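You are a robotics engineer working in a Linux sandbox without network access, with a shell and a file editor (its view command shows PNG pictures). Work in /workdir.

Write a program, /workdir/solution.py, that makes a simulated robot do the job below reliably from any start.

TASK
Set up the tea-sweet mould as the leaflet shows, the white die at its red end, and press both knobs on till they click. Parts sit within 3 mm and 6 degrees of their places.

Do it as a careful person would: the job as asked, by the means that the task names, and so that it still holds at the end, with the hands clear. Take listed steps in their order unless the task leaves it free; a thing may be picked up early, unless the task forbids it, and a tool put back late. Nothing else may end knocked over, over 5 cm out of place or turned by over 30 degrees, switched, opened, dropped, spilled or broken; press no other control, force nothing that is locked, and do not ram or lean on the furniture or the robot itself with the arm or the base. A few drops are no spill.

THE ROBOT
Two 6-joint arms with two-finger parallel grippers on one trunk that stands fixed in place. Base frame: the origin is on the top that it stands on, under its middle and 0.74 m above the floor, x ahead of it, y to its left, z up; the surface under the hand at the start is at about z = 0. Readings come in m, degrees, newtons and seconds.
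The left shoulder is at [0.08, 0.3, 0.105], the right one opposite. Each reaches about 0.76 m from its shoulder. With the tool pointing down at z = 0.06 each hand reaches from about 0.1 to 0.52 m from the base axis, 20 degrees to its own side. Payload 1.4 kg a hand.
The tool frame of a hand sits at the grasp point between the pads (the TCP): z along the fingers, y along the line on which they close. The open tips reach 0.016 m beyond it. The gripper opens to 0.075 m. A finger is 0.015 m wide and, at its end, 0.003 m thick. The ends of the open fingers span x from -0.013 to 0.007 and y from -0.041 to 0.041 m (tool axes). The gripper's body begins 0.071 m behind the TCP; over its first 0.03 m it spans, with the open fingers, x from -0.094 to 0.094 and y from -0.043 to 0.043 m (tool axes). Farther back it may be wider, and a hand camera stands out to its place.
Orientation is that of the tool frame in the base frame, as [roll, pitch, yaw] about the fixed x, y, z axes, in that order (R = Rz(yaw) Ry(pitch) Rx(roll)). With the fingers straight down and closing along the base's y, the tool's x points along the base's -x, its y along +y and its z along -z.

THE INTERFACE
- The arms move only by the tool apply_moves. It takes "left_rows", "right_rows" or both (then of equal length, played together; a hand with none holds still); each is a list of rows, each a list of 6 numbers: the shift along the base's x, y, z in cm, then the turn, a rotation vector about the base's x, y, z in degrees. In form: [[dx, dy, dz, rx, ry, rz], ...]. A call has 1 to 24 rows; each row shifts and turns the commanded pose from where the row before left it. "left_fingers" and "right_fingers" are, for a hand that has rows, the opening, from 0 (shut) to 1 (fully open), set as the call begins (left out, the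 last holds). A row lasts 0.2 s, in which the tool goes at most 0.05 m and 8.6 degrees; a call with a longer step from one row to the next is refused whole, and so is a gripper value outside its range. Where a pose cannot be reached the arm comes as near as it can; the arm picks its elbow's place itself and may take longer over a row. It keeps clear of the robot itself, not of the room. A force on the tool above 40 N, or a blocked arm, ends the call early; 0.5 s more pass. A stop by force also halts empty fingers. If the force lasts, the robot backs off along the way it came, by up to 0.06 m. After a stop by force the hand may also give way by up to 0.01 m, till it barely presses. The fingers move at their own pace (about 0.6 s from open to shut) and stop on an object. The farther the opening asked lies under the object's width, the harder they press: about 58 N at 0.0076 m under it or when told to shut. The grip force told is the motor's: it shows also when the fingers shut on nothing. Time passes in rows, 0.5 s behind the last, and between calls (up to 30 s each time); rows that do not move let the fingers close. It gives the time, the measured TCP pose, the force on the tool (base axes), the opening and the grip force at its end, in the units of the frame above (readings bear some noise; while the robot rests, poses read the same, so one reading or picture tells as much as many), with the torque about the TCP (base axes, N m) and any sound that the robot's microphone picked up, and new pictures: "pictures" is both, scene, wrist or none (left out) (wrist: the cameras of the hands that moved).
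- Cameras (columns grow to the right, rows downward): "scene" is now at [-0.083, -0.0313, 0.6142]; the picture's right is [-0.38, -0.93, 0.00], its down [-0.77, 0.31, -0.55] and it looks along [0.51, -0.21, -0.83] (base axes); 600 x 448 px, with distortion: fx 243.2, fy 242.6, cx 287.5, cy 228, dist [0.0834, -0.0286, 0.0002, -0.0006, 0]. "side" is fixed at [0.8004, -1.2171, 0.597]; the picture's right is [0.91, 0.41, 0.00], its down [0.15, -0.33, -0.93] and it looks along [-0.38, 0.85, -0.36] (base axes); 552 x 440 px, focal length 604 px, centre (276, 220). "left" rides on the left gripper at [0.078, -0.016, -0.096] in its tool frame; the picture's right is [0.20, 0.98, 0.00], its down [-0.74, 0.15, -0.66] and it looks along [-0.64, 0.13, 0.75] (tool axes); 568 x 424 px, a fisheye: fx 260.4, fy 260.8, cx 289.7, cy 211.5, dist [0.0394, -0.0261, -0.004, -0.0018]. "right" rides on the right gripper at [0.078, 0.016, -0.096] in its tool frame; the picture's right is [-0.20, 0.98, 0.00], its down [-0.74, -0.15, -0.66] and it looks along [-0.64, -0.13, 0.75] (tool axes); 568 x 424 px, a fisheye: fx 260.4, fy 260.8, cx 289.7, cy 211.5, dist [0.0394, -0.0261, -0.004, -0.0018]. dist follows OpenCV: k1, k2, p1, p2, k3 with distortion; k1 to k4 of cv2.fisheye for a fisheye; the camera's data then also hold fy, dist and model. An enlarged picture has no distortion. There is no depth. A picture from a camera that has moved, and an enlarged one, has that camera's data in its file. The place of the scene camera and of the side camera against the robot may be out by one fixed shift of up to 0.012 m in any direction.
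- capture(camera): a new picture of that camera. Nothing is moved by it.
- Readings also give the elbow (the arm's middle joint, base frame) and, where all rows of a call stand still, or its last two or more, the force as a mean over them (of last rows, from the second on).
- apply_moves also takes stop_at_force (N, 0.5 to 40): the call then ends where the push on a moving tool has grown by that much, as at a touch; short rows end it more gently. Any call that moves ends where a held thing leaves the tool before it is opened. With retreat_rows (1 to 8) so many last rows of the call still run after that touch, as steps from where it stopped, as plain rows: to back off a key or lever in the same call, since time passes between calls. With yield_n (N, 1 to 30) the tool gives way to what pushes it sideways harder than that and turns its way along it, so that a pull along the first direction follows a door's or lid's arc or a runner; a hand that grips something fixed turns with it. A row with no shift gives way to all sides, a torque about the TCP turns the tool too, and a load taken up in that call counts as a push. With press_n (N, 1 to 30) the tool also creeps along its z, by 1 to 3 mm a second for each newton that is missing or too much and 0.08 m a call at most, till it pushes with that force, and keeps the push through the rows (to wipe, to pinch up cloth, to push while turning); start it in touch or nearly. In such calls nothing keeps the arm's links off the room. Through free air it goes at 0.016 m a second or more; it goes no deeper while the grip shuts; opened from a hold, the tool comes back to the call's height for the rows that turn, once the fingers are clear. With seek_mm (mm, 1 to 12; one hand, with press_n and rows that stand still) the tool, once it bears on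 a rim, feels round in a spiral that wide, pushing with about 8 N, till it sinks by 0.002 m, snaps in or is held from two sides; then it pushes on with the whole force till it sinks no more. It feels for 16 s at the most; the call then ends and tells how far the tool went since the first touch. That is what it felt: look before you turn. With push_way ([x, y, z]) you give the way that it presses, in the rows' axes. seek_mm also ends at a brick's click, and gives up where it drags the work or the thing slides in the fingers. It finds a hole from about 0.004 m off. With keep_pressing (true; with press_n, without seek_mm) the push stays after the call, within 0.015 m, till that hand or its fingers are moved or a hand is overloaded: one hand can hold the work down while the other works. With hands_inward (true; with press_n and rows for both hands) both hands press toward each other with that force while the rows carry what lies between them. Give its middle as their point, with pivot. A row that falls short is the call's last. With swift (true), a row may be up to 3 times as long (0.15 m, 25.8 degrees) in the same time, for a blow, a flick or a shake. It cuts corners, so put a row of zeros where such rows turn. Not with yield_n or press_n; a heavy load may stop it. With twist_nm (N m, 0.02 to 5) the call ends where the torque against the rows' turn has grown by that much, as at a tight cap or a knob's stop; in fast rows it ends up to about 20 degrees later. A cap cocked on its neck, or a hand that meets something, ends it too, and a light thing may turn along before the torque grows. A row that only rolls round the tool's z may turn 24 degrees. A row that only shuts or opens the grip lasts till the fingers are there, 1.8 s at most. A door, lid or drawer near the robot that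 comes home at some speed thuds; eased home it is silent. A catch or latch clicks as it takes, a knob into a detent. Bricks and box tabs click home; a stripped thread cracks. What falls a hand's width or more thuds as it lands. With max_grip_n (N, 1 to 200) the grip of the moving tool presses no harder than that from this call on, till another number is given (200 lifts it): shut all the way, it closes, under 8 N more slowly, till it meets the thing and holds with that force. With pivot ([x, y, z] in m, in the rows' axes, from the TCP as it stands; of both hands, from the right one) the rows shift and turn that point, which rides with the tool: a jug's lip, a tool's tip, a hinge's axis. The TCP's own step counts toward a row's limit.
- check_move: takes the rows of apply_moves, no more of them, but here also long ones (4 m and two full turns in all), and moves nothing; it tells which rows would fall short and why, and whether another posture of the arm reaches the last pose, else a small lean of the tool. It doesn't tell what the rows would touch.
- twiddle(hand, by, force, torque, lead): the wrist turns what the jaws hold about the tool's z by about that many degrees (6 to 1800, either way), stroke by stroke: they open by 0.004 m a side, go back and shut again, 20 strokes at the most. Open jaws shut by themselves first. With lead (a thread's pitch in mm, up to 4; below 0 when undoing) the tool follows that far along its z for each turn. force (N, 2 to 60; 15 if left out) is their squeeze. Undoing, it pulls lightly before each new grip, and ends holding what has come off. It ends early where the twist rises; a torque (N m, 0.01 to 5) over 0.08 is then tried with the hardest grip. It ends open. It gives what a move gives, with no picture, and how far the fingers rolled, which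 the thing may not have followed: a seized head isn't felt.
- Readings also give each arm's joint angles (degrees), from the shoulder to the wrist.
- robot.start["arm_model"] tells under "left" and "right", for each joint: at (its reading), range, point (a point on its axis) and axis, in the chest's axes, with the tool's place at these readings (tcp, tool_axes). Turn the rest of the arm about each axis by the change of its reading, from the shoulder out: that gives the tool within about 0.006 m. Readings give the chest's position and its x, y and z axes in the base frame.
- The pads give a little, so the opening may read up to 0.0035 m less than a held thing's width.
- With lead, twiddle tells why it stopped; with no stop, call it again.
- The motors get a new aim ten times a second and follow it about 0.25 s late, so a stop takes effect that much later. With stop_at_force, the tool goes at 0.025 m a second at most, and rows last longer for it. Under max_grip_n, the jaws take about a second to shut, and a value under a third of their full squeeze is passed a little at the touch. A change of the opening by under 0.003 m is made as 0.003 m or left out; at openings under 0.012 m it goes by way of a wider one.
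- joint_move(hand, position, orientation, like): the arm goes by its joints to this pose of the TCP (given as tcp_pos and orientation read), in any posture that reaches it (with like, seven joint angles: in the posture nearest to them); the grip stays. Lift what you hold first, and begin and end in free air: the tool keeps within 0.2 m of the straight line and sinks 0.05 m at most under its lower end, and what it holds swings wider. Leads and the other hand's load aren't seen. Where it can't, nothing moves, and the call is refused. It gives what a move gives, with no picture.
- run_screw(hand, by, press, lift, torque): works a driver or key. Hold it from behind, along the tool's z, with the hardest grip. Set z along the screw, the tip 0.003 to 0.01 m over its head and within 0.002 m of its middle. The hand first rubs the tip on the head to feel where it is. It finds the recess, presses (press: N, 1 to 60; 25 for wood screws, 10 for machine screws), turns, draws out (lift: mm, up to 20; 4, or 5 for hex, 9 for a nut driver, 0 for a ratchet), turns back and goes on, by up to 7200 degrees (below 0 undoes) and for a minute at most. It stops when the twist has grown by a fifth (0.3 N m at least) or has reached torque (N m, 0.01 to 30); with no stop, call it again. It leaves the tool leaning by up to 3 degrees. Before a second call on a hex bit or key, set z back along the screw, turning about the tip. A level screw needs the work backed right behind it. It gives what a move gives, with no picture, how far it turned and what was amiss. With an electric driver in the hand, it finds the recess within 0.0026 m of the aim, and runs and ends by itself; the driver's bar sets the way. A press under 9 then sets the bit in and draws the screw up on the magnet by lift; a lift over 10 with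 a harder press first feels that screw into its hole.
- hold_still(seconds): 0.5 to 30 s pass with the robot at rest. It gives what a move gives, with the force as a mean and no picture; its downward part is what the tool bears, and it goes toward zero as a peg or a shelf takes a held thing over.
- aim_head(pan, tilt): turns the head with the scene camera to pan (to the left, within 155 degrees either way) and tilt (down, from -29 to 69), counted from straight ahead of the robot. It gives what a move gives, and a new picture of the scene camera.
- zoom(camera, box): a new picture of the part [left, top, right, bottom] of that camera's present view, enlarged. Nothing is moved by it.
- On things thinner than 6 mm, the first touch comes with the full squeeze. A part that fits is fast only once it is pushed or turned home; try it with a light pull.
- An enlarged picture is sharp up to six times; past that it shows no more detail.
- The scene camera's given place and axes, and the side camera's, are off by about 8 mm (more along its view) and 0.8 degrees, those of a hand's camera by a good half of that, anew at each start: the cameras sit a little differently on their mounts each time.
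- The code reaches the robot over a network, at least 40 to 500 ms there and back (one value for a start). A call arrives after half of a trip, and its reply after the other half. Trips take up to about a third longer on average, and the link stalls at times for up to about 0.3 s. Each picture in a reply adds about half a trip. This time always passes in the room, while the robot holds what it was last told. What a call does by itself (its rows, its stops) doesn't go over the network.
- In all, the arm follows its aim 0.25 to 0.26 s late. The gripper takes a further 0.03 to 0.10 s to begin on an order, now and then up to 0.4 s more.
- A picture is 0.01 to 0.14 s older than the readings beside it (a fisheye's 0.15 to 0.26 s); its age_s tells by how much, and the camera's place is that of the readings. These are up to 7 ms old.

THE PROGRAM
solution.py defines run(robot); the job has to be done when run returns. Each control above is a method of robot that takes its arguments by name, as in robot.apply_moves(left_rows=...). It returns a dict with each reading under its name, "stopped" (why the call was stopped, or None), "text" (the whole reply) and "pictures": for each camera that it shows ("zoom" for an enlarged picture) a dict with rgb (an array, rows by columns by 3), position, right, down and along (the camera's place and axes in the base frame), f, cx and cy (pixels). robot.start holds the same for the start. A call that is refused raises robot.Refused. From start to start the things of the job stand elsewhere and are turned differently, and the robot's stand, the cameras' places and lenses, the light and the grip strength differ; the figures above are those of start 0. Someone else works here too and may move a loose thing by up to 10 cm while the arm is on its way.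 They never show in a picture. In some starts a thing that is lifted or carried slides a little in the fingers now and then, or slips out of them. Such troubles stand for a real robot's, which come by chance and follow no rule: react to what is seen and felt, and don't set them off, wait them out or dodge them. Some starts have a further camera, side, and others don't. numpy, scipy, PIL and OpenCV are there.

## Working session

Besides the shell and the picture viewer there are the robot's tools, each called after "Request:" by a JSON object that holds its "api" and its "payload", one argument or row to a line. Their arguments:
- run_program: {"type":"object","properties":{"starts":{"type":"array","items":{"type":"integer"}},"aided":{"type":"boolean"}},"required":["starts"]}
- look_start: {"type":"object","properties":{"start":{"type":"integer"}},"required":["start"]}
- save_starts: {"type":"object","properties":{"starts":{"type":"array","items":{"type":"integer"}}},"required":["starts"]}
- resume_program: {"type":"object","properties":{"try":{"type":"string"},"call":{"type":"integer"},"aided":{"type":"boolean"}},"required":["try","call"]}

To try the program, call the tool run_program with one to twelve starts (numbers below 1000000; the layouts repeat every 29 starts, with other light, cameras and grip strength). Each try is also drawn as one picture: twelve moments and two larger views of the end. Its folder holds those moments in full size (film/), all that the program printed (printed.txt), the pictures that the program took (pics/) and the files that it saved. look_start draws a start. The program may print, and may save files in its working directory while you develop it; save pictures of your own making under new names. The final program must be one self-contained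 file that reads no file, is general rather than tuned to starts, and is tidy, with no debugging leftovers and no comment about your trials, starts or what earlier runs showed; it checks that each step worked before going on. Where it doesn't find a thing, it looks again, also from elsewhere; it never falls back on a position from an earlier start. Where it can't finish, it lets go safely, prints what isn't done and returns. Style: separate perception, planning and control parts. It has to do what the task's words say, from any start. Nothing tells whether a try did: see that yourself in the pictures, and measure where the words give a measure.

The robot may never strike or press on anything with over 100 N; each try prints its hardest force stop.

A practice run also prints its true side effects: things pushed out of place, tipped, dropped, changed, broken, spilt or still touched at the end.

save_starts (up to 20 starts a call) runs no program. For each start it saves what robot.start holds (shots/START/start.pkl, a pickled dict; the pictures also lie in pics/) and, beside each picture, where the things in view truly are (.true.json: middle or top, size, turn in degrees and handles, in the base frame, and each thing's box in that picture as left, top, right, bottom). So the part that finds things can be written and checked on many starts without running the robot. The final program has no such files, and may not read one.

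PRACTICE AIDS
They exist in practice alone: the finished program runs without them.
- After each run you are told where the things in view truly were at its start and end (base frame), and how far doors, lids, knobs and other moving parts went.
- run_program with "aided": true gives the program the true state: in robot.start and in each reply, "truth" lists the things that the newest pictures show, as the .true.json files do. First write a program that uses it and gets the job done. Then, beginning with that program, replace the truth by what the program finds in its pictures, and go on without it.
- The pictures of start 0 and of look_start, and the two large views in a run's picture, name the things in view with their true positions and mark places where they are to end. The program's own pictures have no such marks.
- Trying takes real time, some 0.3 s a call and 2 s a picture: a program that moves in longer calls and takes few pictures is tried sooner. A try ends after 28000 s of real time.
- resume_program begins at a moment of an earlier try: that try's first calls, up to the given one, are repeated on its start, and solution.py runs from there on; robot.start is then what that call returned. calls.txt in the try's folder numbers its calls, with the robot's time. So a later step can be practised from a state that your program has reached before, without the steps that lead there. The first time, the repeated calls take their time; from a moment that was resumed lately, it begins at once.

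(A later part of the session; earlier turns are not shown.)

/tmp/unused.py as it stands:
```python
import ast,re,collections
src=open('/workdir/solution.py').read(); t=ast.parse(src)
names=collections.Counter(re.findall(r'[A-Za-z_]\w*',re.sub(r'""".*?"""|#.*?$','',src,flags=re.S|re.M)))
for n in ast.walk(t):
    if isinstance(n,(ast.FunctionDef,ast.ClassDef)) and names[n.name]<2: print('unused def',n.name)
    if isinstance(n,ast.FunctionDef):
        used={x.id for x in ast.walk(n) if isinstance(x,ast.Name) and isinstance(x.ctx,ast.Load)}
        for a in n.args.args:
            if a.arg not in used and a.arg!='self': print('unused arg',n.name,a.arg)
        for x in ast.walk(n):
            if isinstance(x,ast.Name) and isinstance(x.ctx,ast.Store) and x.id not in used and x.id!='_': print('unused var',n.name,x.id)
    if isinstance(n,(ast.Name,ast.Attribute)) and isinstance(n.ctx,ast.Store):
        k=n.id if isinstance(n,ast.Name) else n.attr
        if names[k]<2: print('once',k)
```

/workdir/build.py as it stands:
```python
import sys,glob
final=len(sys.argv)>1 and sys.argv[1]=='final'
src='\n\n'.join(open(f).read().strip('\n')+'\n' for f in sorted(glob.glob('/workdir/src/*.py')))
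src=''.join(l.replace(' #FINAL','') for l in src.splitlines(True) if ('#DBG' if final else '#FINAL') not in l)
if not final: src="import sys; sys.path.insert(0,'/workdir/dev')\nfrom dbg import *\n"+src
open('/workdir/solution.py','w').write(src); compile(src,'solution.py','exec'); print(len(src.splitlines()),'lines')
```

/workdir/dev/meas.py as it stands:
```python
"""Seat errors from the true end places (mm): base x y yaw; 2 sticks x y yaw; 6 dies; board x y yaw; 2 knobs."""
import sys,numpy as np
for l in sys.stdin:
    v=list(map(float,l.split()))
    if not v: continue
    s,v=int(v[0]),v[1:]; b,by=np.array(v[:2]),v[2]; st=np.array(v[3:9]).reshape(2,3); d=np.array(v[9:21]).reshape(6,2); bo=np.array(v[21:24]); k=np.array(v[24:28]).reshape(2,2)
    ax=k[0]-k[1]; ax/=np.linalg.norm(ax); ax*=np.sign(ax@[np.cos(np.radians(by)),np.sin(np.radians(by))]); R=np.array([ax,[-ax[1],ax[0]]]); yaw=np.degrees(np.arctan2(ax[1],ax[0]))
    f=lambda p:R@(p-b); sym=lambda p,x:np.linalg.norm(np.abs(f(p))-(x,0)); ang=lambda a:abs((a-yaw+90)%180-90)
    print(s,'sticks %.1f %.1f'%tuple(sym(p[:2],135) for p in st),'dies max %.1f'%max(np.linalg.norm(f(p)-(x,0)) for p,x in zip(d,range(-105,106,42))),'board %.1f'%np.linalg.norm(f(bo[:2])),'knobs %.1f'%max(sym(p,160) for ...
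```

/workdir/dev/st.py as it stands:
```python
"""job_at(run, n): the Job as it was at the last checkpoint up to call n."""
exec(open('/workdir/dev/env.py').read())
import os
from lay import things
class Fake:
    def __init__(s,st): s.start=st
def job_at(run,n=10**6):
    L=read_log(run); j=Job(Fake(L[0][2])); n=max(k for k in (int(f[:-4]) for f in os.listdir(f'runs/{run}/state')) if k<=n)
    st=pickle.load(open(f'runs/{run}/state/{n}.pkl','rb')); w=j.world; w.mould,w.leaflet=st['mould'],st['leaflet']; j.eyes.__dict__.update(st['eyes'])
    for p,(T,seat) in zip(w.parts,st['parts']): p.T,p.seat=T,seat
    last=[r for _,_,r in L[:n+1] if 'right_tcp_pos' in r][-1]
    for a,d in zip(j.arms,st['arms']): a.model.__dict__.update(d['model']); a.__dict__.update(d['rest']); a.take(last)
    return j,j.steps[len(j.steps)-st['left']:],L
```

```bash
cd /workdir; : > dev/drop.txt; python dev/q19.py 043; for s in 352 350 340; do echo == $s; grep -A9 "MISHAP.*forget" runs/043_start$s/dbg.txt | grep -v "leaflet\|mast\|survey\|settle\|reply\|^--" | cut -c1-150; grep "slide:\|centre:\|check stick" runs/043_start$s/dbg.txt | cut -c1-100 | sed 's/ [0-9]*s\]/]/' | tr '\n' ' ' | cut -c1-1400; echo; done
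```

```text
043_start340 L21 (true,mine) [(1.1, 1.7), (1.2, 1.2)] slides ['3.02', '1.19', '-3.32', '1.84', '1.67']
043_start350 L2 (true,mine) [(-1.2, -0.6), (-0.3, -0.3)] slides ['2.83', '0.1', '-0.26', '-0.55']
043_start352 L4 (true,mine) [(0.2, 0.2), (0.6, 0.5)] slides ['0.46', '-2.21', '0.17']
6 mean [0.27 0.45] sd [0.83 0.8 ] err -0.18333333333333326 0.2967415635794142
== 352
[85 191s] MISHAP: Mishap('practice forget-stick')
[90 198s] mould again: 562 586 [ 0.45 -0.73  0.03 -0.2  -0.01 -0.18]
[96 198s] finds stick: [(0.74, 278.0, -73.0, 31.0, 1), (0.37, 221.0, -42.0, 11.0, 1), (0.31, 255.0, -109.0, 12.0, 1)]
[100 208s] check stick: (159, 180) (731, 760) [-1.28 -0.54 -0.47  0.13  0.87  0.25] [0.91]
[100 208s] checkpoint: 10
[100 208s] draw: 5.47 [ -1.27  72.4   44.72 -11.69  86.01  86.43] [-90.93  48.14  -0.  ] [ 817.95 -297.12   10.95]
[105 225s] look stick: 0.69 [ 817.47 -299.2    10.94] [-0.48 -2.09 -0.01] 1.0
[226 511s] MISHAP: Mishap('practice forget-yellow')
[231 518s] mould again: 676 715 [-2.1   0.24 -0.04 -0.14  0.02  0.29]
[237 518s] finds yellow die: [(0.84, 323.0, -121.0, 43.0, 1), (0.46, 489.0, -291.0, 48.0, 1), (0.4, 266.0, -45.0, 46.0, 1)]
[237 518s] plan yellow die: right 2.06 [ 31.41  12.86 104.98  59.84  98.37  63.31] tilt 10.0 0.0 [-1.74  0.   15.12] False None
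[241 529s] end yellow die: 1.91 True 1
[241 529s] look yellow die: 0.86 [ 328.97 -122.67   36.07] [ 6.39 -1.88 -6.5 ] 1.0
[241 529s] plan yellow die: right 2.06 [ 30.57  14.11 104.94  58.49  98.3   62.46] tilt 10.0 0.0 [-1.74  0.   15.12] False None
[407 899s] MISHAP: Mishap('practice forget-board')
[411 906s] mould again: 526 983 [-2.86 -0.25 -0.14 -0.24  0.02  0.24]
[417 906s] finds board: [(0.79, 377.0, -169.0, 48.0, 1), (0.32, 633.0, -404.0, 10.0, 1), (0.25, 501.0, -271.0, 10.0, 1)]
[421 917s] check board: (561, 602) (267, 301) [ 0.78  0.18 -0.1   0.54 -0.09  0.13] [0.63]
[428 934s] check stick: (45, 45) (302, 345) [-0.21  0.61 -0.06 -0.02 -0.01 -0.28] [0.22]
[428 934s] slide: 0.46
[432 940s] check stick: (49, 52) (431, 499) [-0.33  0.11 -0.07  0.01 -0.01 -0.07] [0.25]
[80] centre: 2.8 [81] centre: -0.89 [82] centre: -0.32 [100] check stick: (159, 180) (731, 760) [-1.28 -0.54 -0.47  0.13  0.87  0.25] [0.91] [163] centre: 0.97 [164] centre: -0.17 [164] centre: -4.37 [165] centre: 2.62 [166] centre: 1.7 [167] centre: 1.47 [168] centre: 1.24 [174] check stick: (109, 134) (474, 484) [ 1.27  0.43  0.33  0.01  0.44 -0.21] [0.78] [428] check stick: (45, 45) (302, 345) [-0.21  0.61 -0.06 -0.02 -0.01 -0.28] [0.22] [428] slide: 0.46 [432] check stick: (49, 52) (431, 499) [-0.33  0.11 -0.07  0.01 -0.01 -0.07] [0.25] [432] slide: -2.21 [436] centre: -2.66 [437] centre: -0.88 [438] centre: -0.03 [445] check stick: (52, 55) (416, 496) [ 0.77  0.33 -0.09  0.   -0.02  0.12] [0.23] [445] slide: 0.17 

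== 350
[69 133s] MISHAP: Mishap('practice forget-stick')
[74 142s] mould again: 565 580 [ 0.32 -0.7   0.1  -0.19  0.06 -0.07]
[80 142s] finds stick: [(0.83, 278.0, -15.0, 33.0, 1), (0.19, 314.0, -15.0, 15.0, 0)]
[84 151s] check stick: (148, 168) (586, 609) [-0.4   0.48 -0.56 -0.26  0.03  0.01] [0.72]
[84 151s] checkpoint: 10
[84 151s] plan stick: right 3.61 [-28.92  43.05  68.39  67.88  88.94 102.38] tilt 0.0 0.0 [19.   0.  14.5] False None
[89 161s] look stick: 0.95 [ 498.1  -468.72   11.57] [-0.47 -0.54  0.7 ] 1.0
[180 353s] MISHAP: Mishap('practice forget-yellow')
[185 362s] mould again: 688 760 [-0.74  1.1   0.03 -0.17 -0.11  0.34]
[191 362s] finds yellow die: [(0.75, 266.0, -85.0, 46.0, 1), (0.43, 283.0, 17.0, 46.0, 1), (0.39, 265.0, -307.0, 47.0, 1)]
[191 362s] plan yellow die: right 1.58 [ 46.74   7.   110.65  52.55  82.9  -29.77] tilt 10.0 0.0 [-1.74  0.   15.12] False None
[196 374s] end yellow die: 2.67 True 1
[196 374s] look yellow die: 0.9 [274.05 -85.76  36.01] [ 7.91 -0.51 -9.76] 1.0
[196 374s] plan yellow die: right 1.74 [ 45.65   8.64 111.08  50.57  82.74 -30.85] tilt 10.0 0.0 [-1.74  0.   15.12] False None
[446 941s] MISHAP: Mishap('practice forget-board')
[451 949s] mould again: 558 1048 [ 0.96 -0.88  0.1  -0.35 -0.07 -0.3 ]
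[457 949s] finds board: [(0.81, 270.0, -151.0, 52.0, 1), (0.36, 231.0, -495.0, 10.0, 1), (0.22, 287.0, -337.0, 10.0, 1)]
[460 958s] check board: (639, 648) (255, 315) [ 0.05  0.55 -0.47 -0.34 -0.22 -0.09] [0.38]
[464 963s] check stick: (55, 55) (321, 349) [ 0.25  0.02 -0.06  0.02 -0.02 -0.44] [0.21]
[464 963s] slide: -0.26
[468 969s] check stick: (53, 54) (406, 485) [ 0.44  0.96 -0.07 -0.03 -0.01  0.06] [0.23]
[65] centre: 0.82 [66] centre: 0.53 [84] check stick: (148, 168) (586, 609) [-0.4   0.48 -0.56 -0.26  0.03  0.01] [0.72] [105] centre: 0.64 [105] centre: -3.56 [106] centre: -2.09 [107] centre: -0.39 [112] check stick: (143, 159) (478, 530) [ 2.47  0.5   0.04 -0.04  0.2   0.04] [0.94] [116] check stick: (140, 148) (390, 414) [ 0.36  0.35 -0.68  0.17  0.05  0.15] [0.93] [116] slide: 2.83 [120] centre: 3.39 [121] centre: 0.33 [128] check stick: (134, 146) (395, 410) [ 0.1  -0.26 -0.77  0.15 -0.01 -0.48] [0.91] [128] slide: 0.1 [464] check stick: (55, 55) (321, 349) [ 0.25  0.02 -0.06  0.02 -0.02 -0.44] [0.21] [464] slide: -0.26 [468] check stick: (53, 54) (406, 485) [ 0.44  0.96 -0.07 -0.03 -0.01  0.06] [0.23] [468] slide: -0.55 

== 340
[74 166s] MISHAP: Mishap('practice forget-stick')
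[79 174s] mould again: 567 585 [ 0.76 -1.71  0.08 -0.19  0.02 -0.34]
[85 174s] finds stick: [(0.67, 289.0, -70.0, 41.0, 1), (0.34, 268.0, -12.0, 11.0, 1), (0.33, 274.0, -108.0, 11.0, 1)]
[89 183s] check stick: (153, 162) (779, 801) [-1.36 -0.08 -3.07  1.   -0.5  -0.01] [0.81]
[89 183s] checkpoint: 10
[89 183s] plan stick: right 7.08 [  4.41  50.46  59.52  37.28 109.8   44.58] tilt 38.0 13.0 [-44.16  -1.77  14.98] False [ 0.3  -0.52  0.01]
[93 192s] look stick: 0.96 [ 672.   -311.94   17.68] [-1.51 -0.9  -0.23] 1.0
[187 415s] MISHAP: Mishap('practice forget-yellow')
[192 422s] mould again: 659 710 [-1.64 -0.26 -0.03 -0.11 -0.07  0.32]
[198 422s] finds yellow die: [(0.79, 342.0, -120.0, 42.0, 1), (0.41, 518.0, -276.0, 46.0, 1), (0.37, 284.0, -44.0, 47.0, 1)]
[198 422s] plan yellow die: right 2.05 [ 29.76  16.48 100.75  60.21  96.79  56.04] tilt 10.0 0.0 [-1.74  0.   15.12] False None
[202 434s] end yellow die: 1.84 True 1
[202 434s] look yellow die: 0.89 [ 347.55 -120.33   36.08] [ 5.68 -0.74 -5.83] 1.0
[202 434s] plan yellow die: right 2.03 [ 29.2   17.7  100.5   59.14  96.75  55.48] tilt 10.0 0.0 [-1.74  0.   15.12] False None
[359 792s] MISHAP: Mishap('practice forget-board')
[363 798s] mould again: 506 979 [-0.5  -0.18 -0.06 -0.18 -0.07  0.13]
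[369 798s] finds board: [(0.77, 396.0, -167.0, 48.0, 1), (0.33, 609.0, -348.0, 10.0, 1)]
[373 810s] check board: (599, 674) (251, 324) [0.3  1.16 0.07 0.5  0.12 0.12] [0.62]
[380 827s] mould moved?: (150, 329) (312, 343) [-1.84  5.23  0.82 -0.43 -0.01  0.31]
[380 827s] check stick: (45, 47) (312, 343) [ 3.13 -0.07 -0.03  0.02 -0.03 -0.01] [0.16]
[380 827s] slide: 3.02
[70] centre: 1.98 [71] centre: -0.66 [89] check stick: (153, 162) (779, 801) [-1.36 -0.08 -3.07  1.   -0.5  -0.01] [0.81] [128] centre: 1.19 [129] centre: 1.08 [130] centre: 1.14 [131] centre: 0.49 [131] centre: -3.71 [132] centre: 2.09 [133] centre: 2.06 [134] centre: 1.98 [135] centre: 1.09 [141] check stick: (109, 136) (512, 527) [ 0.49  0.1   0.29 -0.8  -0.82 -0.08] [0.52] [380] check stick: (45, 47) (312, 343) [ 3.13 -0.07 -0.03  0.02 -0.03 -0.01] [0.16] [380] slide: 3.02 [386] centre: 3.63 [387] centre: 1.14 [388] centre: 0.72 [395] check stick: (37, 39) (254, 302) [ 1.79 -0.05 -0.    0.01 -0.    0.31] [0.12] [395] slide: 1.19 [399] check stick: (40, 49) (429, 472) [-1.36  0.56 -0.13  0.   -0.01 -0.01] [0.25] [399] slide: -3.32 [404] centre: -3.98 [405] centre: 1.39 [406] centre: 1.24 [407] centre: 1.17 [408] centre: 1.17 [416] check stick: (50, 54) (448, 475) [ 2.44  0.5  -0.08  0.   -0.01  0.  ] [0.19] [416] slide: 1.84 [421] centre: 2.21 [422] centre: 1.84 [423] centre: 1.39 [424] centre: 1.1 [425] centre: 0.61 [432] check stick: (43, 54) (429, 486) [ 2.27  0.24 -0.08  0.01 -0.03 -0.37] [0.19] [432] slide: 1.67 
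```

```bash
cd /workdir; cp -r src src_v12; python build.py final; grep -n -i "dbg\|open(\|truth" solution.py; python /tmp/unused.py 2>&1 | tail -4; cp solution.py solution_final_044.py; cat dev/stop.txt dev/drop.txt
```

```text
2419 lines
unused arg edges eye
unused arg edges eye
```

Request:
{"api": "run_program", "payload": {
  "starts": [358,359,360,361,362,363,364,365,367,368,374,381]
}}

```text
start 358: the program ran to its end; ended at 993 s after 425 calls; force stops 0; side effects: none; picture: runs/044_start358/film.png
truly, at the start (base frame, m): sweet mould base middle [0.272, -0.134, 0.038], turned -94.0 degrees; rest stick middle [0.493, -0.438, 0.011], turned 155.0 degrees; rest stick middle [0.334, -0.448, 0.018], turned 8.0 degrees; white flower die middle [0.34, 0.128, 0.027], turned -90.0 degrees; yellow flower die middle [0.278, 0.192, 0.027], turned -90.0 degrees; green flower die middle [0.51, 0.136, 0.02], turned -130.0 degrees; pink flower die middle [0.278, 0.128, 0.027], turned -90.0 degrees; blue flower die middle [0.49, 0.203, 0.02], turned -1.0 degrees; black flower die middle [0.34, 0.192, 0.027], turned -90.0 degrees; six-hole board middle [0.394, -0.129, 0.01], turned -92.0 degrees; wooden knob middle [0.176, -0.333, 0.013], turned -14.0 degrees; wooden knob middle [0.274, -0.489, 0.02], turned -82.0 degrees; die tray middle [0.34, 0.16, 0.006], turned -90.0 degrees; fittings tray middle [0.324, -0.449, 0.006], turned -82.0 degrees; tea-sweet mould leaflet middle [0.596, -0.139, 0.133], turned -98.0 degrees
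truly, at the end (base frame, m): sweet mould base middle [0.272, -0.134, 0.038], turned -94.0 degrees; rest stick middle [0.263, -0.269, 0.033], turned -94.0 degrees; rest stick middle [0.28, 0.001, 0.033], turned 86.0 degrees; white flower die middle [0.279, -0.029, 0.036], turned -123.0 degrees; yellow flower die middle [0.276, -0.071, 0.036], turned -154.0 degrees; green flower die middle [0.273, -0.113, 0.036], turned -146.0 degrees; pink flower die middle [0.271, -0.155, 0.036], turned -93.0 degrees; blue flower die middle [0.268, -0.196, 0.036], turned -49.0 degrees; black flower die middle [0.265, -0.239, 0.036], turned -138.0 degrees; six-hole board middle [0.272, -0.134, 0.054], turned -93.0 degrees; wooden knob middle [0.282, 0.026, 0.078], turned -137.0 degrees; wooden knob middle [0.262, -0.293, 0.078], turned -39.0 degrees; fittings tray middle [0.324, -0.449, 0.006], turned -82.0 degrees; die tray middle [0.34, 0.16, 0.006], turned -90.0 degrees
truly, parts that move: brown mailer right front ear turns from 90 (shut) to 0 (open) degrees: -0 at the start, -0 to -0 on the way, -0 at the end; brown mailer front wall turns from 90 (shut) to 0 (open) degrees: 0 at the start, 0 to 0 on the way, 0 at the end
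The mould is set up.

start 359: the program ran to its end; ended at 940 s after 392 calls; force stops 0; side effects: none; picture: runs/044_start359/film.png
truly, at the start (base frame, m): sweet mould base middle [0.297, -0.135, 0.038], turned -92.0 degrees; rest stick middle [0.546, -0.421, 0.011], turned 106.0 degrees; rest stick middle [0.35, -0.44, 0.018], turned 0.0 degrees; white flower die middle [0.325, 0.133, 0.027], turned -93.0 degrees; yellow flower die middle [0.266, 0.199, 0.027], turned -93.0 degrees; green flower die middle [0.501, 0.139, 0.02], turned 176.0 degrees; pink flower die middle [0.263, 0.136, 0.027], turned -93.0 degrees; blue flower die middle [0.389, 0.194, 0.027], turned -93.0 degrees; black flower die middle [0.327, 0.197, 0.027], turned -93.0 degrees; six-hole board middle [0.416, -0.163, 0.01], turned -87.0 degrees; wooden knob middle [0.149, -0.334, 0.013], turned -87.0 degrees; wooden knob middle [0.285, -0.472, 0.02], turned -90.0 degrees; fittings tray middle [0.34, -0.44, 0.006], turned -90.0 degrees; die tray middle [0.326, 0.165, 0.006], turned -93.0 degrees
truly, at the end (base frame, m): sweet mould base middle [0.297, -0.135, 0.038], turned -92.0 degrees; rest stick middle [0.292, -0.27, 0.033], turned 87.0 degrees; rest stick middle [0.304, 0.001, 0.033], turned 87.0 degrees; white flower die middle [0.301, -0.029, 0.036], turned -125.0 degrees; yellow flower die middle [0.3, -0.072, 0.036], turned -73.0 degrees; green flower die middle [0.299, -0.114, 0.036], turned 143.0 degrees; pink flower die middle [0.297, -0.155, 0.036], turned -95.0 degrees; blue flower die middle [0.294, -0.197, 0.036], turned -141.0 degrees; black flower die middle [0.293, -0.24, 0.036], turned -80.0 degrees; six-hole board middle [0.297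, -0.135, 0.054], turned -92.0 degrees; wooden knob middle [0.304, 0.025, 0.078], turned -90.0 degrees; wooden knob middle [0.29, -0.294, 0.078], turned -47.0 degrees; fittings tray middle [0.339, -0.44, 0.006], turned -90.0 degrees; die tray middle [0.326, 0.165, 0.006], turned -93.0 degrees
The mould is set up.

start 360: the program ran to its end; ended at 926 s after 371 calls; force stops 0; side effects: none; picture: runs/044_start360/film.png
truly, at the start (base frame, m): sweet mould base middle [0.285, -0.133, 0.038], turned -88.0 degrees; rest stick middle [0.402, -0.43, 0.018], turned 3.0 degrees; rest stick middle [0.347, -0.433, 0.018], turned 3.0 degrees; white flower die middle [0.34, 0.128, 0.027], turned -90.0 degrees; yellow flower die middle [0.278, 0.192, 0.027], turned -90.0 degrees; green flower die middle [0.438, 0.071, 0.02], turned -55.0 degrees; pink flower die middle [0.278, 0.128, 0.027], turned -90.0 degrees; blue flower die middle [0.519, 0.162, 0.02], turned 56.0 degrees; black flower die middle [0.34, 0.192, 0.027], turned -90.0 degrees; six-hole board middle [0.38, -0.144, 0.01], turned -92.0 degrees; wooden knob middle [0.253, -0.378, 0.02], turned 91.0 degrees; wooden knob middle [0.284, -0.468, 0.02], turned -87.0 degrees; die tray middle [0.34, 0.16, 0.006], turned -90.0 degrees; fittings tray middle [0.337, -0.433, 0.006], turned -87.0 degrees; tea-sweet mould leaflet middle [0.599, -0.116, 0.133], turned -92.0 degrees
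truly, at the end (base frame, m): sweet mould base middle [0.285, -0.133, 0.038], turned -88.0 degrees; rest stick middle [0.29, -0.268, 0.033], turned 93.0 degrees; rest stick middle [0.279, 0.002, 0.033], turned 92.0 degrees; white flower die middle [0.28, -0.029, 0.036], turned -118.0 degrees; yellow flower die middle [0.282, -0.07, 0.036], turned -148.0 degrees; green flower die middle [0.284, -0.112, 0.036], turned -112.0 degrees; pink flower die middle [0.286, -0.154, 0.036], turned -102.0 degrees; blue flower die middle [0.288, -0.196, 0.036], turned 14.0 degrees; black flower die middle [0.29, -0.238, 0.036], turned -72.0 degrees; six-hole board middle [0.284, -0.134, 0.054], turned -87.0 degrees; wooden knob middle [0.278, 0.027, 0.078], turned -145.0 degrees; wooden knob middle [0.292, -0.293, 0.078], turned -37.0 degrees; fittings tray middle [0.335, -0.433, 0.006], turned -85.0 degrees
The mould is set up.

start 361: the program ran to its end; ended at 849 s after 393 calls; force stops 0; side effects: none; picture: runs/044_start361/film.png
truly, at the start (base frame, m): sweet mould base middle [0.286, -0.14, 0.038], turned -91.0 degrees; rest stick middle [0.405, -0.44, 0.018], turned 0.0 degrees; rest stick middle [0.35, -0.44, 0.018], turned 0.0 degrees; white flower die middle [0.333, 0.129, 0.027], turned -102.0 degrees; yellow flower die middle [0.286, 0.204, 0.027], turned -102.0 degrees; green flower die middle [0.458, 0.091, 0.02], turned -175.0 degrees; pink flower die middle [0.273, 0.142, 0.027], turned -102.0 degrees; blue flower die middle [0.512, 0.245, 0.02], turned -13.0 degrees; black flower die middle [0.347, 0.191, 0.027], turned -102.0 degrees; six-hole board middle [0.398, -0.143, 0.01], turned -96.0 degrees; wooden knob middle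 [0.304, -0.378, 0.02], turned 78.0 degrees; wooden knob middle [0.285, -0.472, 0.02], turned -90.0 degrees; die tray middle [0.34, 0.16, 0.006], turned -102.0 degrees; fittings tray middle [0.34, -0.44, 0.006], turned -90.0 degrees; tea-sweet mould leaflet middle [0.606, -0.137, 0.133], turned -91.0 degrees; short end board middle [0.305, -0.275, -0.318], turned -90.0 degrees
truly, at the end (base frame, m): sweet mould base middle [0.286, -0.14, 0.038], turned -91.0 degrees; rest stick middle [0.285, -0.276, 0.033], turned 89.0 degrees; rest stick middle [0.289, -0.005, 0.033], turned 89.0 degrees; white flower die middle [0.287, -0.035, 0.036], turned -133.0 degrees; yellow flower die middle [0.287, -0.078, 0.036], turned -147.0 degrees; green flower die middle [0.287, -0.12, 0.036], turned 140.0 degrees; pink flower die middle [0.286, -0.162, 0.036], turned -103.0 degrees; blue flower die middle [0.286, -0.204, 0.036], turned -59.0 degrees; black flower die middle [0.285, -0.246, 0.036], turned -163.0 degrees; six-hole board middle [0.286, -0.141, 0.054], turned -91.0 degrees; wooden knob middle [0.288, 0.02, 0.078], turned 177.0 degrees; wooden knob middle [0.284, -0.3, 0.078], turned -60.0 degrees; fittings tray middle [0.337, -0.442, 0.006], turned -89.0 degrees
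truly, parts that move: brown mailer right inner wall turns from 90 (shut) to 0 (open) degrees: 0 at the start, 0 to 0 on the way, 0 at the end; brown mailer right outer wall turns from 90 (shut) to 0 (open) degrees: -0 at the start, -0 to -0 on the way, -0 at the end; brown mailer front wall turns from 90 (shut) to 0 (open) degrees: 0 at the start, 0 to 0 on the way, 0 at the end; brown mailer back wall turns from 90 (shut) to 0 (open) degrees: -0 at the start, -0 to -0 on the way, -0 at the end; brown mailer right front ear turns from 90 (shut) to 0 (open) degrees: -0 at the start, -0 to -0 on the way, -0 at the end
The mould is set up.

start 362: the program ran to its end; ended at 914 s after 384 calls; force stops 0; side effects: none; picture: runs/044_start362/film.png
truly, at the start (base frame, m): sweet mould base middle [0.289, -0.132, 0.038], turned -93.0 degrees; rest stick middle [0.412, -0.439, 0.018], turned -6.0 degrees; rest stick middle [0.358, -0.433, 0.018], turned -6.0 degrees; white flower die middle [0.335, 0.132, 0.027], turned -88.0 degrees; yellow flower die middle [0.271, 0.193, 0.027], turned -88.0 degrees; green flower die middle [0.528, 0.121, 0.02], turned 91.0 degrees; pink flower die middle [0.273, 0.129, 0.027], turned -88.0 degrees; blue flower die middle [0.519, 0.214, 0.02], turned 81.0 degrees; black flower die middle [0.333, 0.196, 0.027], turned -88.0 degrees; six-hole board middle [0.416, -0.137, 0.01], turned -87.0 degrees; wooden knob middle [0.296, -0.394, 0.02], turned -96.0 degrees; wooden knob middle [0.289, -0.458, 0.02], turned -96.0 degrees; die tray middle [0.334, 0.164, 0.006], turned -88.0 degrees; fittings tray middle [0.348, -0.432, 0.006], turned -96.0 degrees; tea-sweet mould leaflet middle [0.596, -0.149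, 0.133], turned -98.0 degrees
truly, at the end (base frame, m): sweet mould base middle [0.289, -0.133, 0.038], turned -93.0 degrees; rest stick middle [0.281, -0.267, 0.033], turned 87.0 degrees; rest stick middle [0.296, 0.002, 0.033], turned 86.0 degrees; white flower die middle [0.295, -0.028, 0.036], turned -121.0 degrees; yellow flower die middle [0.292, -0.069, 0.036], turned -151.0 degrees; green flower die middle [0.29, -0.112, 0.036], turned 90.0 degrees; pink flower die middle [0.287, -0.153, 0.036], turned -91.0 degrees; blue flower die middle [0.285, -0.196, 0.036], turned 33.0 degrees; black flower die middle [0.283, -0.237, 0.036], turned -75.0 degrees; six-hole board middle [0.289, -0.133, 0.054], turned -93.0 degrees; wooden knob middle [0.298, 0.027, 0.078], turned -24.0 degrees; wooden knob middle [0.28, -0.292, 0.078], turned -68.0 degrees; fittings tray middle [0.348, -0.432, 0.006], turned -96.0 degrees; die tray middle [0.334, 0.164, 0.006], turned -88.0 degrees
The mould is set up.

start 363: the program ran to its end; ended at 808 s after 377 calls; force stops 0; side effects: none; picture: runs/044_start363/film.png
truly, at the start (base frame, m): sweet mould base middle [0.273, -0.135, 0.038], turned -89.0 degrees; rest stick middle [0.404, -0.425, 0.018], turned 2.0 degrees; rest stick middle [0.349, -0.427, 0.018], turned 2.0 degrees; white flower die middle [0.335, 0.132, 0.027], turned -89.0 degrees; yellow flower die middle [0.271, 0.195, 0.027], turned -89.0 degrees; green flower die middle [0.487, 0.142, 0.02], turned -34.0 degrees; pink flower die middle [0.273, 0.131, 0.027], turned -89.0 degrees; blue flower die middle [0.395, 0.197, 0.027], turned -89.0 degrees; black flower die middle [0.333, 0.196, 0.027], turned -89.0 degrees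; six-hole board middle [0.419, -0.119, 0.01], turned -90.0 degrees; wooden knob middle [0.18, -0.236, 0.013], turned -129.0 degrees; wooden knob middle [0.285, -0.462, 0.02], turned -88.0 degrees; die tray middle [0.334, 0.164, 0.006], turned -89.0 degrees; fittings tray middle [0.339, -0.427, 0.006], turned -88.0 degrees; tea-sweet mould leaflet middle [0.621, -0.175, 0.133], turned -90.0 degrees; short end board middle [0.305, -0.275, -0.318], turned -90.0 degrees
truly, at the end (base frame, m): sweet mould base middle [0.273, -0.135, 0.038], turned -89.0 degrees; rest stick middle [0.275, -0.271, 0.033], turned 91.0 degrees; rest stick middle [0.27, 0.0, 0.033], turned 91.0 degrees; white flower die middle [0.271, -0.03, 0.036], turned -118.0 degrees; yellow flower die middle [0.272, -0.073, 0.036], turned -148.0 degrees; green flower die middle [0.273, -0.115, 0.036], turned -79.0 degrees; pink flower die middle [0.273, -0.156, 0.036], turned -88.0 degrees; blue flower die middle [0.274, -0.199, 0.036], turned -148.0 degrees; black flower die middle [0.275, -0.24, 0.036], turned -163.0 degrees; six-hole board middle [0.272, -0.136, 0.054], turned -89.0 degrees; wooden knob middle [0.27, 0.025, 0.078], turned -158.0 degrees; wooden knob middle [0.275, -0.295, 0.078], turned -43.0 degrees; fittings tray middle [0.339, -0.427, 0.006], turned -88.0 degrees; die tray middle [0.334, 0.164, 0.006], turned -89.0 degrees
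truly, parts that move: brown mailer right inner wall turns from 90 (shut) to 0 (open) degrees: 0 at the start, 0 to 0 on the way, 0 at the end; brown mailer right outer wall turns from 90 (shut) to 0 (open) degrees: -0 at the start, -0 to -0 on the way, -0 at the end; brown mailer front wall turns from 90 (shut) to 0 (open) degrees: 0 at the start, 0 to 0 on the way, 0 at the end; brown mailer back wall turns from 90 (shut) to 0 (open) degrees: -0 at the start, -0 to -0 on the way, -0 at the end; brown mailer right front ear turns from 90 (shut) to 0 (open) degrees: -0 at the start, -0 to -0 on the way, -0 at the end
The mould is set up.

start 364: the program ran to its end; ended at 812 s after 354 calls; force stops 0; side effects: none; picture: runs/044_start364/film.png
truly, at the start (base frame, m): sweet mould base middle [0.234, -0.246, 0.038], turned -84.0 degrees; rest stick middle [0.355, -0.54, 0.018], turned 0.0 degrees; rest stick middle [0.3, -0.54, 0.018], turned 0.0 degrees; white flower die middle [0.281, 0.027, 0.027], turned -82.0 degrees; yellow flower die middle [0.211, 0.081, 0.027], turned -82.0 degrees; green flower die middle [0.421, 0.023, 0.02], turned -70.0 degrees; pink flower die middle [0.22, 0.018, 0.027], turned -82.0 degrees; blue flower die middle [0.334, 0.098, 0.027], turned -82.0 degrees; black flower die middle [0.272, 0.09, 0.027], turned -82.0 degrees; six-hole board middle [0.369, -0.243, 0.01], turned -87.0 degrees; wooden knob middle [0.262, -0.478, 0.02], turned 19.0 degrees; wooden knob middle [0.417, -0.562, 0.013], turned 50.0 degrees; fittings tray middle [0.29, -0.54, 0.006], turned -90.0 degrees; die tray middle [0.277, 0.058, 0.006], turned -82.0 degrees
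truly, at the end (base frame, m): sweet mould base middle [0.234, -0.246, 0.038], turned -84.0 degrees; rest stick middle [0.247, -0.381, 0.033], turned 96.0 degrees; rest stick middle [0.221, -0.112, 0.033], turned 95.0 degrees; white flower die middle [0.224, -0.142, 0.036], turned -47.0 degrees; yellow flower die middle [0.228, -0.184, 0.036], turned -92.0 degrees; green flower die middle [0.232, -0.225, 0.036], turned -50.0 degrees; pink flower die middle [0.236, -0.267, 0.036], turned 178.0 degrees; blue flower die middle [0.24, -0.31, 0.036], turned 178.0 degrees; black flower die middle [0.244, -0.351, 0.036], turned 162.0 degrees; six-hole board middle [0.234, -0.247, 0.054], turned -85.0 degrees; wooden knob middle [0.218, -0.087, 0.078], turned 129.0 degrees; wooden knob middle [0.249, -0.406, 0.078], turned 56.0 degrees; fittings tray middle [0.29, -0.539, 0.006], turned -90.0 degrees
The mould is set up.

start 365: the program ran to its end; ended at 821 s after 366 calls; force stops 0; side effects: none; picture: runs/044_start365/film.png
truly, at the start (base frame, m): sweet mould base middle [0.278, -0.138, 0.038], turned -82.0 degrees; rest stick middle [0.415, -0.423, 0.018], turned 4.0 degrees; rest stick middle [0.34, -0.439, 0.018], turned 4.0 degrees; white flower die middle [0.34, 0.128, 0.027], turned -90.0 degrees; yellow flower die middle [0.278, 0.192, 0.027], turned -90.0 degrees; green flower die middle [0.549, 0.158, 0.02], turned 79.0 degrees; pink flower die middle [0.278, 0.128, 0.027], turned -90.0 degrees; blue flower die middle [0.405, 0.206, 0.027], turned 85.0 degrees; black flower die middle [0.34, 0.192, 0.027], turned -90.0 degrees; six-hole board middle [0.425, -0.144, 0.01], turned -90.0 degrees; wooden knob middle [0.273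, -0.412, 0.02], turned -86.0 degrees; wooden knob middle [0.277, -0.476, 0.02], turned -86.0 degrees; die tray middle [0.34, 0.16, 0.006], turned -90.0 degrees; fittings tray middle [0.33, -0.44, 0.006], turned -86.0 degrees; tea-sweet mould leaflet middle [0.576, -0.144, 0.133], turned -88.0 degrees
truly, at the end (base frame, m): sweet mould base middle [0.278, -0.138, 0.038], turned -82.0 degrees; rest stick middle [0.299, -0.272, 0.033], turned 98.0 degrees; rest stick middle [0.258, -0.005, 0.033], turned 98.0 degrees; white flower die middle [0.263, -0.034, 0.036], turned -112.0 degrees; yellow flower die middle [0.269, -0.077, 0.036], turned -157.0 degrees; green flower die middle [0.275, -0.118, 0.036], turned 12.0 degrees; pink flower die middle [0.281, -0.159, 0.036], turned -81.0 degrees; blue flower die middle [0.287, -0.201, 0.036], turned 19.0 degrees; black flower die middle [0.294, -0.243, 0.036], turned -158.0 degrees; six-hole board middle [0.278, -0.139, 0.054], turned -82.0 degrees; wooden knob middle [0.255, 0.02, 0.078], turned -17.0 degrees; wooden knob middle [0.301, -0.297, 0.078], turned -48.0 degrees; fittings tray middle [0.33, -0.44, 0.006], turned -86.0 degrees; die tray middle [0.34, 0.16, 0.006], turned -90.0 degrees
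The mould is set up.

start 367: the program ran to its end; ended at 824 s after 391 calls; force stops 0; side effects: none; picture: runs/044_start367/film.png
truly, at the start (base frame, m): sweet mould base middle [0.294, -0.179, 0.038], turned -88.0 degrees; rest stick middle [0.519, -0.507, 0.011], turned 6.0 degrees; rest stick middle [0.342, -0.49, 0.018], turned -3.0 degrees; white flower die middle [0.331, 0.083, 0.027], turned -89.0 degrees; yellow flower die middle [0.268, 0.146, 0.027], turned -89.0 degrees; green flower die middle [0.53, 0.073, 0.02], turned 7.0 degrees; pink flower die middle [0.269, 0.082, 0.027], turned -89.0 degrees; blue flower die middle [0.41, 0.121, 0.027], turned 52.0 degrees; black flower die middle [0.33, 0.147, 0.027], turned -89.0 degrees; six-hole board middle [0.423, -0.172, 0.01], turned -85.0 degrees; wooden knob middle [0.143, -0.39, 0.013], turned 119.0 degrees; wooden knob middle [0.275, -0.519, 0.02], turned -93.0 degrees; fittings tray middle [0.332, -0.49, 0.006], turned -93.0 degrees; die tray middle [0.33, 0.115, 0.006], turned -89.0 degrees
truly, at the end (base frame, m): sweet mould base middle [0.294, -0.179, 0.038], turned -88.0 degrees; rest stick middle [0.298, -0.314, 0.033], turned 91.0 degrees; rest stick middle [0.29, -0.044, 0.033], turned 91.0 degrees; white flower die middle [0.291, -0.074, 0.036], turned -118.0 degrees; yellow flower die middle [0.292, -0.116, 0.036], turned -117.0 degrees; green flower die middle [0.294, -0.158, 0.036], turned 8.0 degrees; pink flower die middle [0.295, -0.2, 0.036], turned -88.0 degrees; blue flower die middle [0.297, -0.242, 0.036], turned 53.0 degrees; black flower die middle [0.297, -0.284, 0.036], turned -57.0 degrees; six-hole board middle [0.294, -0.179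, 0.054], turned -88.0 degrees; wooden knob middle [0.299, -0.339, 0.078], turned 90.0 degrees; wooden knob middle [0.289, -0.019, 0.078], turned -2.0 degrees; fittings tray middle [0.332, -0.49, 0.006], turned -93.0 degrees
The mould is set up.

start 368: the program ran to its end; ended at 908 s after 392 calls; force stops 0; side effects: none; picture: runs/044_start368/film.png
truly, at the start (base frame, m): sweet mould base middle [0.279, -0.139, 0.038], turned -89.0 degrees; rest stick middle [0.386, -0.435, 0.018], turned -4.0 degrees; rest stick middle [0.316, -0.446, 0.018], turned 2.0 degrees; white flower die middle [0.329, 0.133, 0.027], turned -93.0 degrees; yellow flower die middle [0.27, 0.2, 0.027], turned -93.0 degrees; green flower die middle [0.487, 0.128, 0.02], turned -138.0 degrees; pink flower die middle [0.267, 0.136, 0.027], turned -93.0 degrees; blue flower die middle [0.411, 0.159, 0.027], turned -49.0 degrees; black flower die middle [0.332, 0.197, 0.027], turned -93.0 degrees; six-hole board middle [0.401, -0.151, 0.01], turned -89.0 degrees; wooden knob middle [0.251, -0.416, 0.02], turned -88.0 degrees; wooden knob middle [0.253, -0.48, 0.02], turned -88.0 degrees; die tray middle [0.33, 0.165, 0.006], turned -93.0 degrees; fittings tray middle [0.306, -0.447, 0.006], turned -88.0 degrees; tea-sweet mould leaflet middle [0.582, -0.164, 0.133], turned -82.0 degrees
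truly, at the end (base frame, m): sweet mould base middle [0.279, -0.139, 0.038], turned -89.0 degrees; rest stick middle [0.281, -0.275, 0.033], turned 91.0 degrees; rest stick middle [0.277, -0.004, 0.033], turned 91.0 degrees; white flower die middle [0.278, -0.034, 0.036], turned -123.0 degrees; yellow flower die middle [0.277, -0.077, 0.036], turned -138.0 degrees; green flower die middle [0.278, -0.118, 0.036], turned 162.0 degrees; pink flower die middle [0.279, -0.16, 0.036], turned -92.0 degrees; blue flower die middle [0.28, -0.203, 0.036], turned -78.0 degrees; black flower die middle [0.28, -0.245, 0.036], turned -137.0 degrees; six-hole board middle [0.278, -0.14, 0.054], turned -89.0 degrees; wooden knob middle [0.277, 0.021, 0.078], turned 33.0 degrees; wooden knob middle [0.281, -0.299, 0.078], turned -42.0 degrees; fittings tray middle [0.306, -0.447, 0.006], turned -88.0 degrees
The mould is set up.

start 374: the program ran to its end; ended at 853 s after 390 calls; force stops 0; side effects: none; picture: runs/044_start374/film.png
truly, at the start (base frame, m): sweet mould base middle [0.371, -0.171, 0.038], turned -49.0 degrees; rest stick middle [0.625, -0.19, 0.011], turned -137.0 degrees; rest stick middle [0.629, -0.346, 0.018], turned 45.0 degrees; white flower die middle [0.203, 0.042, 0.027], turned -52.0 degrees; yellow flower die middle [0.114, 0.054, 0.027], turned -52.0 degrees; green flower die middle [0.34, 0.191, 0.02], turned 134.0 degrees; pink flower die middle [0.154, 0.004, 0.027], turned -52.0 degrees; blue flower die middle [0.212, 0.131, 0.027], turned -52.0 degrees; black flower die middle [0.163, 0.092, 0.027], turned -52.0 degrees; six-hole board middle [0.444, -0.096, 0.01], turned -43.0 degrees; wooden knob middle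 [0.296, -0.424, 0.013], turned -2.0 degrees; wooden knob middle [0.606, -0.415, 0.02], turned -45.0 degrees; fittings tray middle [0.622, -0.354, 0.006], turned -45.0 degrees; tea-sweet mould leaflet middle [0.583, 0.039, 0.133], turned -43.0 degrees; die tray middle [0.183, 0.067, 0.006], turned -52.0 degrees
truly, at the end (base frame, m): sweet mould base middle [0.371, -0.171, 0.038], turned -49.0 degrees; rest stick middle [0.282, -0.07, 0.033], turned -49.0 degrees; rest stick middle [0.46, -0.272, 0.033], turned 131.0 degrees; white flower die middle [0.302, -0.091, 0.036], turned -131.0 degrees; yellow flower die middle [0.33, -0.123, 0.036], turned -131.0 degrees; green flower die middle [0.357, -0.154, 0.036], turned 101.0 degrees; pink flower die middle [0.384, -0.186, 0.036], turned -131.0 degrees; blue flower die middle [0.413, -0.218, 0.036], turned -132.0 degrees; black flower die middle [0.441, -0.249, 0.036], turned -176.0 degrees; six-hole board middle [0.371, -0.17, 0.054], turned -49.0 degrees; wooden knob middle [0.266, -0.05, 0.078], turned 84.0 degrees; wooden knob middle [0.477, -0.291, 0.078], turned -34.0 degrees
The mould is set up.

start 381: the program ran to its end; ended at 913 s after 410 calls; force stops 0; side effects: none; picture: runs/044_start381/film.png
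truly, at the start (base frame, m): sweet mould base middle [0.369, -0.166, 0.038], turned -45.0 degrees; rest stick middle [0.814, -0.297, 0.011], turned -153.0 degrees; rest stick middle [0.629, -0.346, 0.018], turned 45.0 degrees; white flower die middle [0.203, 0.034, 0.027], turned -44.0 degrees; yellow flower die middle [0.114, 0.033, 0.027], turned -44.0 degrees; green flower die middle [0.312, 0.098, 0.02], turned -143.0 degrees; pink flower die middle [0.16, -0.011, 0.027], turned -44.0 degrees; blue flower die middle [0.237, 0.102, 0.027], turned -11.0 degrees; black flower die middle [0.157, 0.078, 0.027], turned -44.0 degrees; six-hole board middle [0.479, -0.086, 0.01], turned -41.0 degrees; wooden knob middle [0.43, -0.376, 0.013], turned -143.0 degrees; wooden knob middle [0.539, -0.363, 0.02], turned -19.0 degrees; fittings tray middle [0.622, -0.354, 0.006], turned -45.0 degrees; tea-sweet mould leaflet middle [0.581, 0.066, 0.133], turned -45.0 degrees; die tray middle [0.18, 0.056, 0.006], turned -44.0 degrees
truly, at the end (base frame, m): sweet mould base middle [0.369, -0.166, 0.038], turned -45.0 degrees; rest stick middle [0.727, -0.235, 0.011], turned -153.0 degrees; rest stick middle [0.274, -0.071, 0.033], turned 134.0 degrees; white flower die middle [0.203, 0.034, 0.027], turned -44.0 degrees; yellow flower die middle [0.114, 0.033, 0.027], turned -44.0 degrees; green flower die middle [0.312, 0.098, 0.02], turned -143.0 degrees; pink flower die middle [0.16, -0.011, 0.027], turned -44.0 degrees; blue flower die middle [0.237, 0.102, 0.027], turned -11.0 degrees; black flower die middle [0.157, 0.078, 0.027], turned -44.0 degrees; six-hole board middle [0.479, -0.086, 0.01], turned -41.0 degrees; wooden knob middle [0.43, -0.376, 0.013],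 turned -143.0 degrees; wooden knob middle [0.539, -0.363, 0.02], turned -19.0 degrees
Trouble: no hand can take the stick
Trouble: no hand can take the stick
Trouble: no hand can take the stick
Trouble: no hand can take the stick
Trouble: no hand can take the stick
Trouble: no hand can take the stick
Trouble: no stick is to be found
Trouble: no hand can take the stick
Not done: rest stick at the plain end, white die, yellow die, green die, pink die, blue die, black die, six-hole board, knob at the red end, knob at the plain end
```

```bash
cd /workdir; python dev/meas.py <<'EOF'
358 272 -134 -94 263 -269 -94 280 1 86 279 -29 276 -71 273 -113 271 -155 268 -196 265 -239 272 -134 -93 282 26 262 -293
359 297 -135 -92 292 -270 87 304 1 87 301 -29 300 -72 299 -114 297 -155 294 -197 293 -240 297 -135 -92 304 25 290 -294
360 285 -133 -88 290 -268 93 279 2 92 280 -29 282 -70 284 -112 286 -154 288 -196 290 -238 284 -134 -87 278 27 292 -293
361 286 -140 -91 285 -276 89 289 -5 89 287 -35 287 -78 287 -120 286 -162 286 -204 285 -246 286 -141 -91 288 20 284 -300
362 289 -133 -93 281 -267 87 296 2 86 295 -28 292 -69 290 -112 287 -153 285 -196 283 -237 289 -133 -93 298 27 280 -292
363 273 -135 -89 275 -271 91 270 0 91 271 -30 272 -73 273 -115 273 -156 274 -199 275 -240 272 -136 -89 270 25 275 -295
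364 234 -246 -84 247 -381 96 221 -112 95 224 -142 228 -184 232 -225 236 -267 240 -310 244 -351 234 -247 -85 218 -87 249 -406
365 278 -138 -82 299 -272 98 258 -5 98 263 -34 269 -77 275 -118 281 -159 287 -201 294 -243 278 -139 -82 255 20 301 -297
367 294 -179 -88 298 -314 91 290 -44 91 291 -74 292 -116 294 -158 295 -200 297 -242 297 -284 294 -179 -88 299 -339 289 -19
368 279 -139 -89 281 -275 91 277 -4 91 278 -34 277 -77 278 -118 279 -160 280 -203 280 -245 278 -140 -89 277 21 281 -299
374 371 -171 -49 282 -70 -49 460 -272 131 302 -91 330 -123 357 -154 384 -186 413 -218 441 -249 371 -170 -49 266 -50 477 -291
EOF
P=runs/044_start381/pics; ls $P | grep png | sed -n '28,100p' | tr '\n' ' '
```

```text
358 sticks 0.6 0.5 dies max 0.9 board 0.0 knobs 0.7 turn max 0.6 axis vs base 0.4
359 sticks 0.9 1.6 dies max 1.3 board 0.0 knobs 0.8 turn max 0.5 axis vs base 0.5
360 sticks 0.9 0.2 dies max 1.0 board 1.4 knobs 0.2 turn max 0.5 axis vs base 0.5
361 sticks 1.2 1.3 dies max 1.3 board 1.0 knobs 0.0 turn max 0.3 axis vs base 0.3
362 sticks 0.9 0.6 dies max 1.3 board 0.0 knobs 0.7 turn max 0.8 axis vs base 0.2
363 sticks 1.0 0.9 dies max 1.1 board 1.4 knobs 0.5 turn max 0.1 axis vs base 0.1
364 sticks 0.6 0.4 dies max 1.3 board 1.0 knobs 0.9 turn max 0.6 axis vs base 0.4
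365 sticks 1.7 0.9 dies max 1.4 board 1.0 knobs 0.7 turn max 0.3 axis vs base 0.3
367 sticks 0.2 0.2 dies max 1.0 board 0.0 knobs 0.1 turn max 0.8 axis vs base 0.2
368 sticks 1.1 0.3 dies max 1.6 board 1.4 knobs 0.0 turn max 0.3 axis vs base 0.3
374 sticks 0.6 0.6 dies max 1.3 board 1.0 knobs 0.7 turn max 0.2 axis vs base 0.2
061_left.png 069_right.png 070_zoom.png 074_right.png 075_zoom.png 083_right.png 084_zoom.png 086_right.png 087_zoom.png 090_right.png 091_zoom.png 101_right.png 102_zoom.png 107_scene.png 108_zoom.png 109_zoom.png 110_zoom.png 111_zoom.png 112_zoom.png 113_zoom.png 114_zoom.png 119_right.png 120_zoom.png 130_right.png 131_zoom.png 135_right.png 136_zoom.png 139_right.png 140_zoom.png 149_right.png 150_zoom.png 154_scene.png 155_zoom.png 156_zoom.png 157_zoom.png 158_zoom.png 159_zoom.png 160_zoom.png 161_zoom.png 162_scene.png 163_zoom.png 164_zoom.png 165_zoom.png 166_zoom.png 167_zoom.png 168_zoom.png 169_zoom.png 170_scene.png 171_zoom.png 172_zoom.png 173_zoom.png 174_zoom.png 175_zoom.png 176_zoom.png 177_zoom.png 180_left.png 182_left.png 187_right.png 189_right.png 194_left.png 197_right.png 199_right.png 201_right.png 206_scene.png 207_zoom.png 208_zoom.png 209_zoom.png 210_zoom.png 211_zoom.png 212_zoom.png 213_zoom.png 216_left.png 218_left.png 
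```

Request:
{"api": "save_starts", "payload": {
  "starts": [381]
}}

```text
shots/381: start.pkl, pics/000_scene.true.json, pics/000_right.true.json, pics/000_left.true.json, pics/000_side.true.json
```

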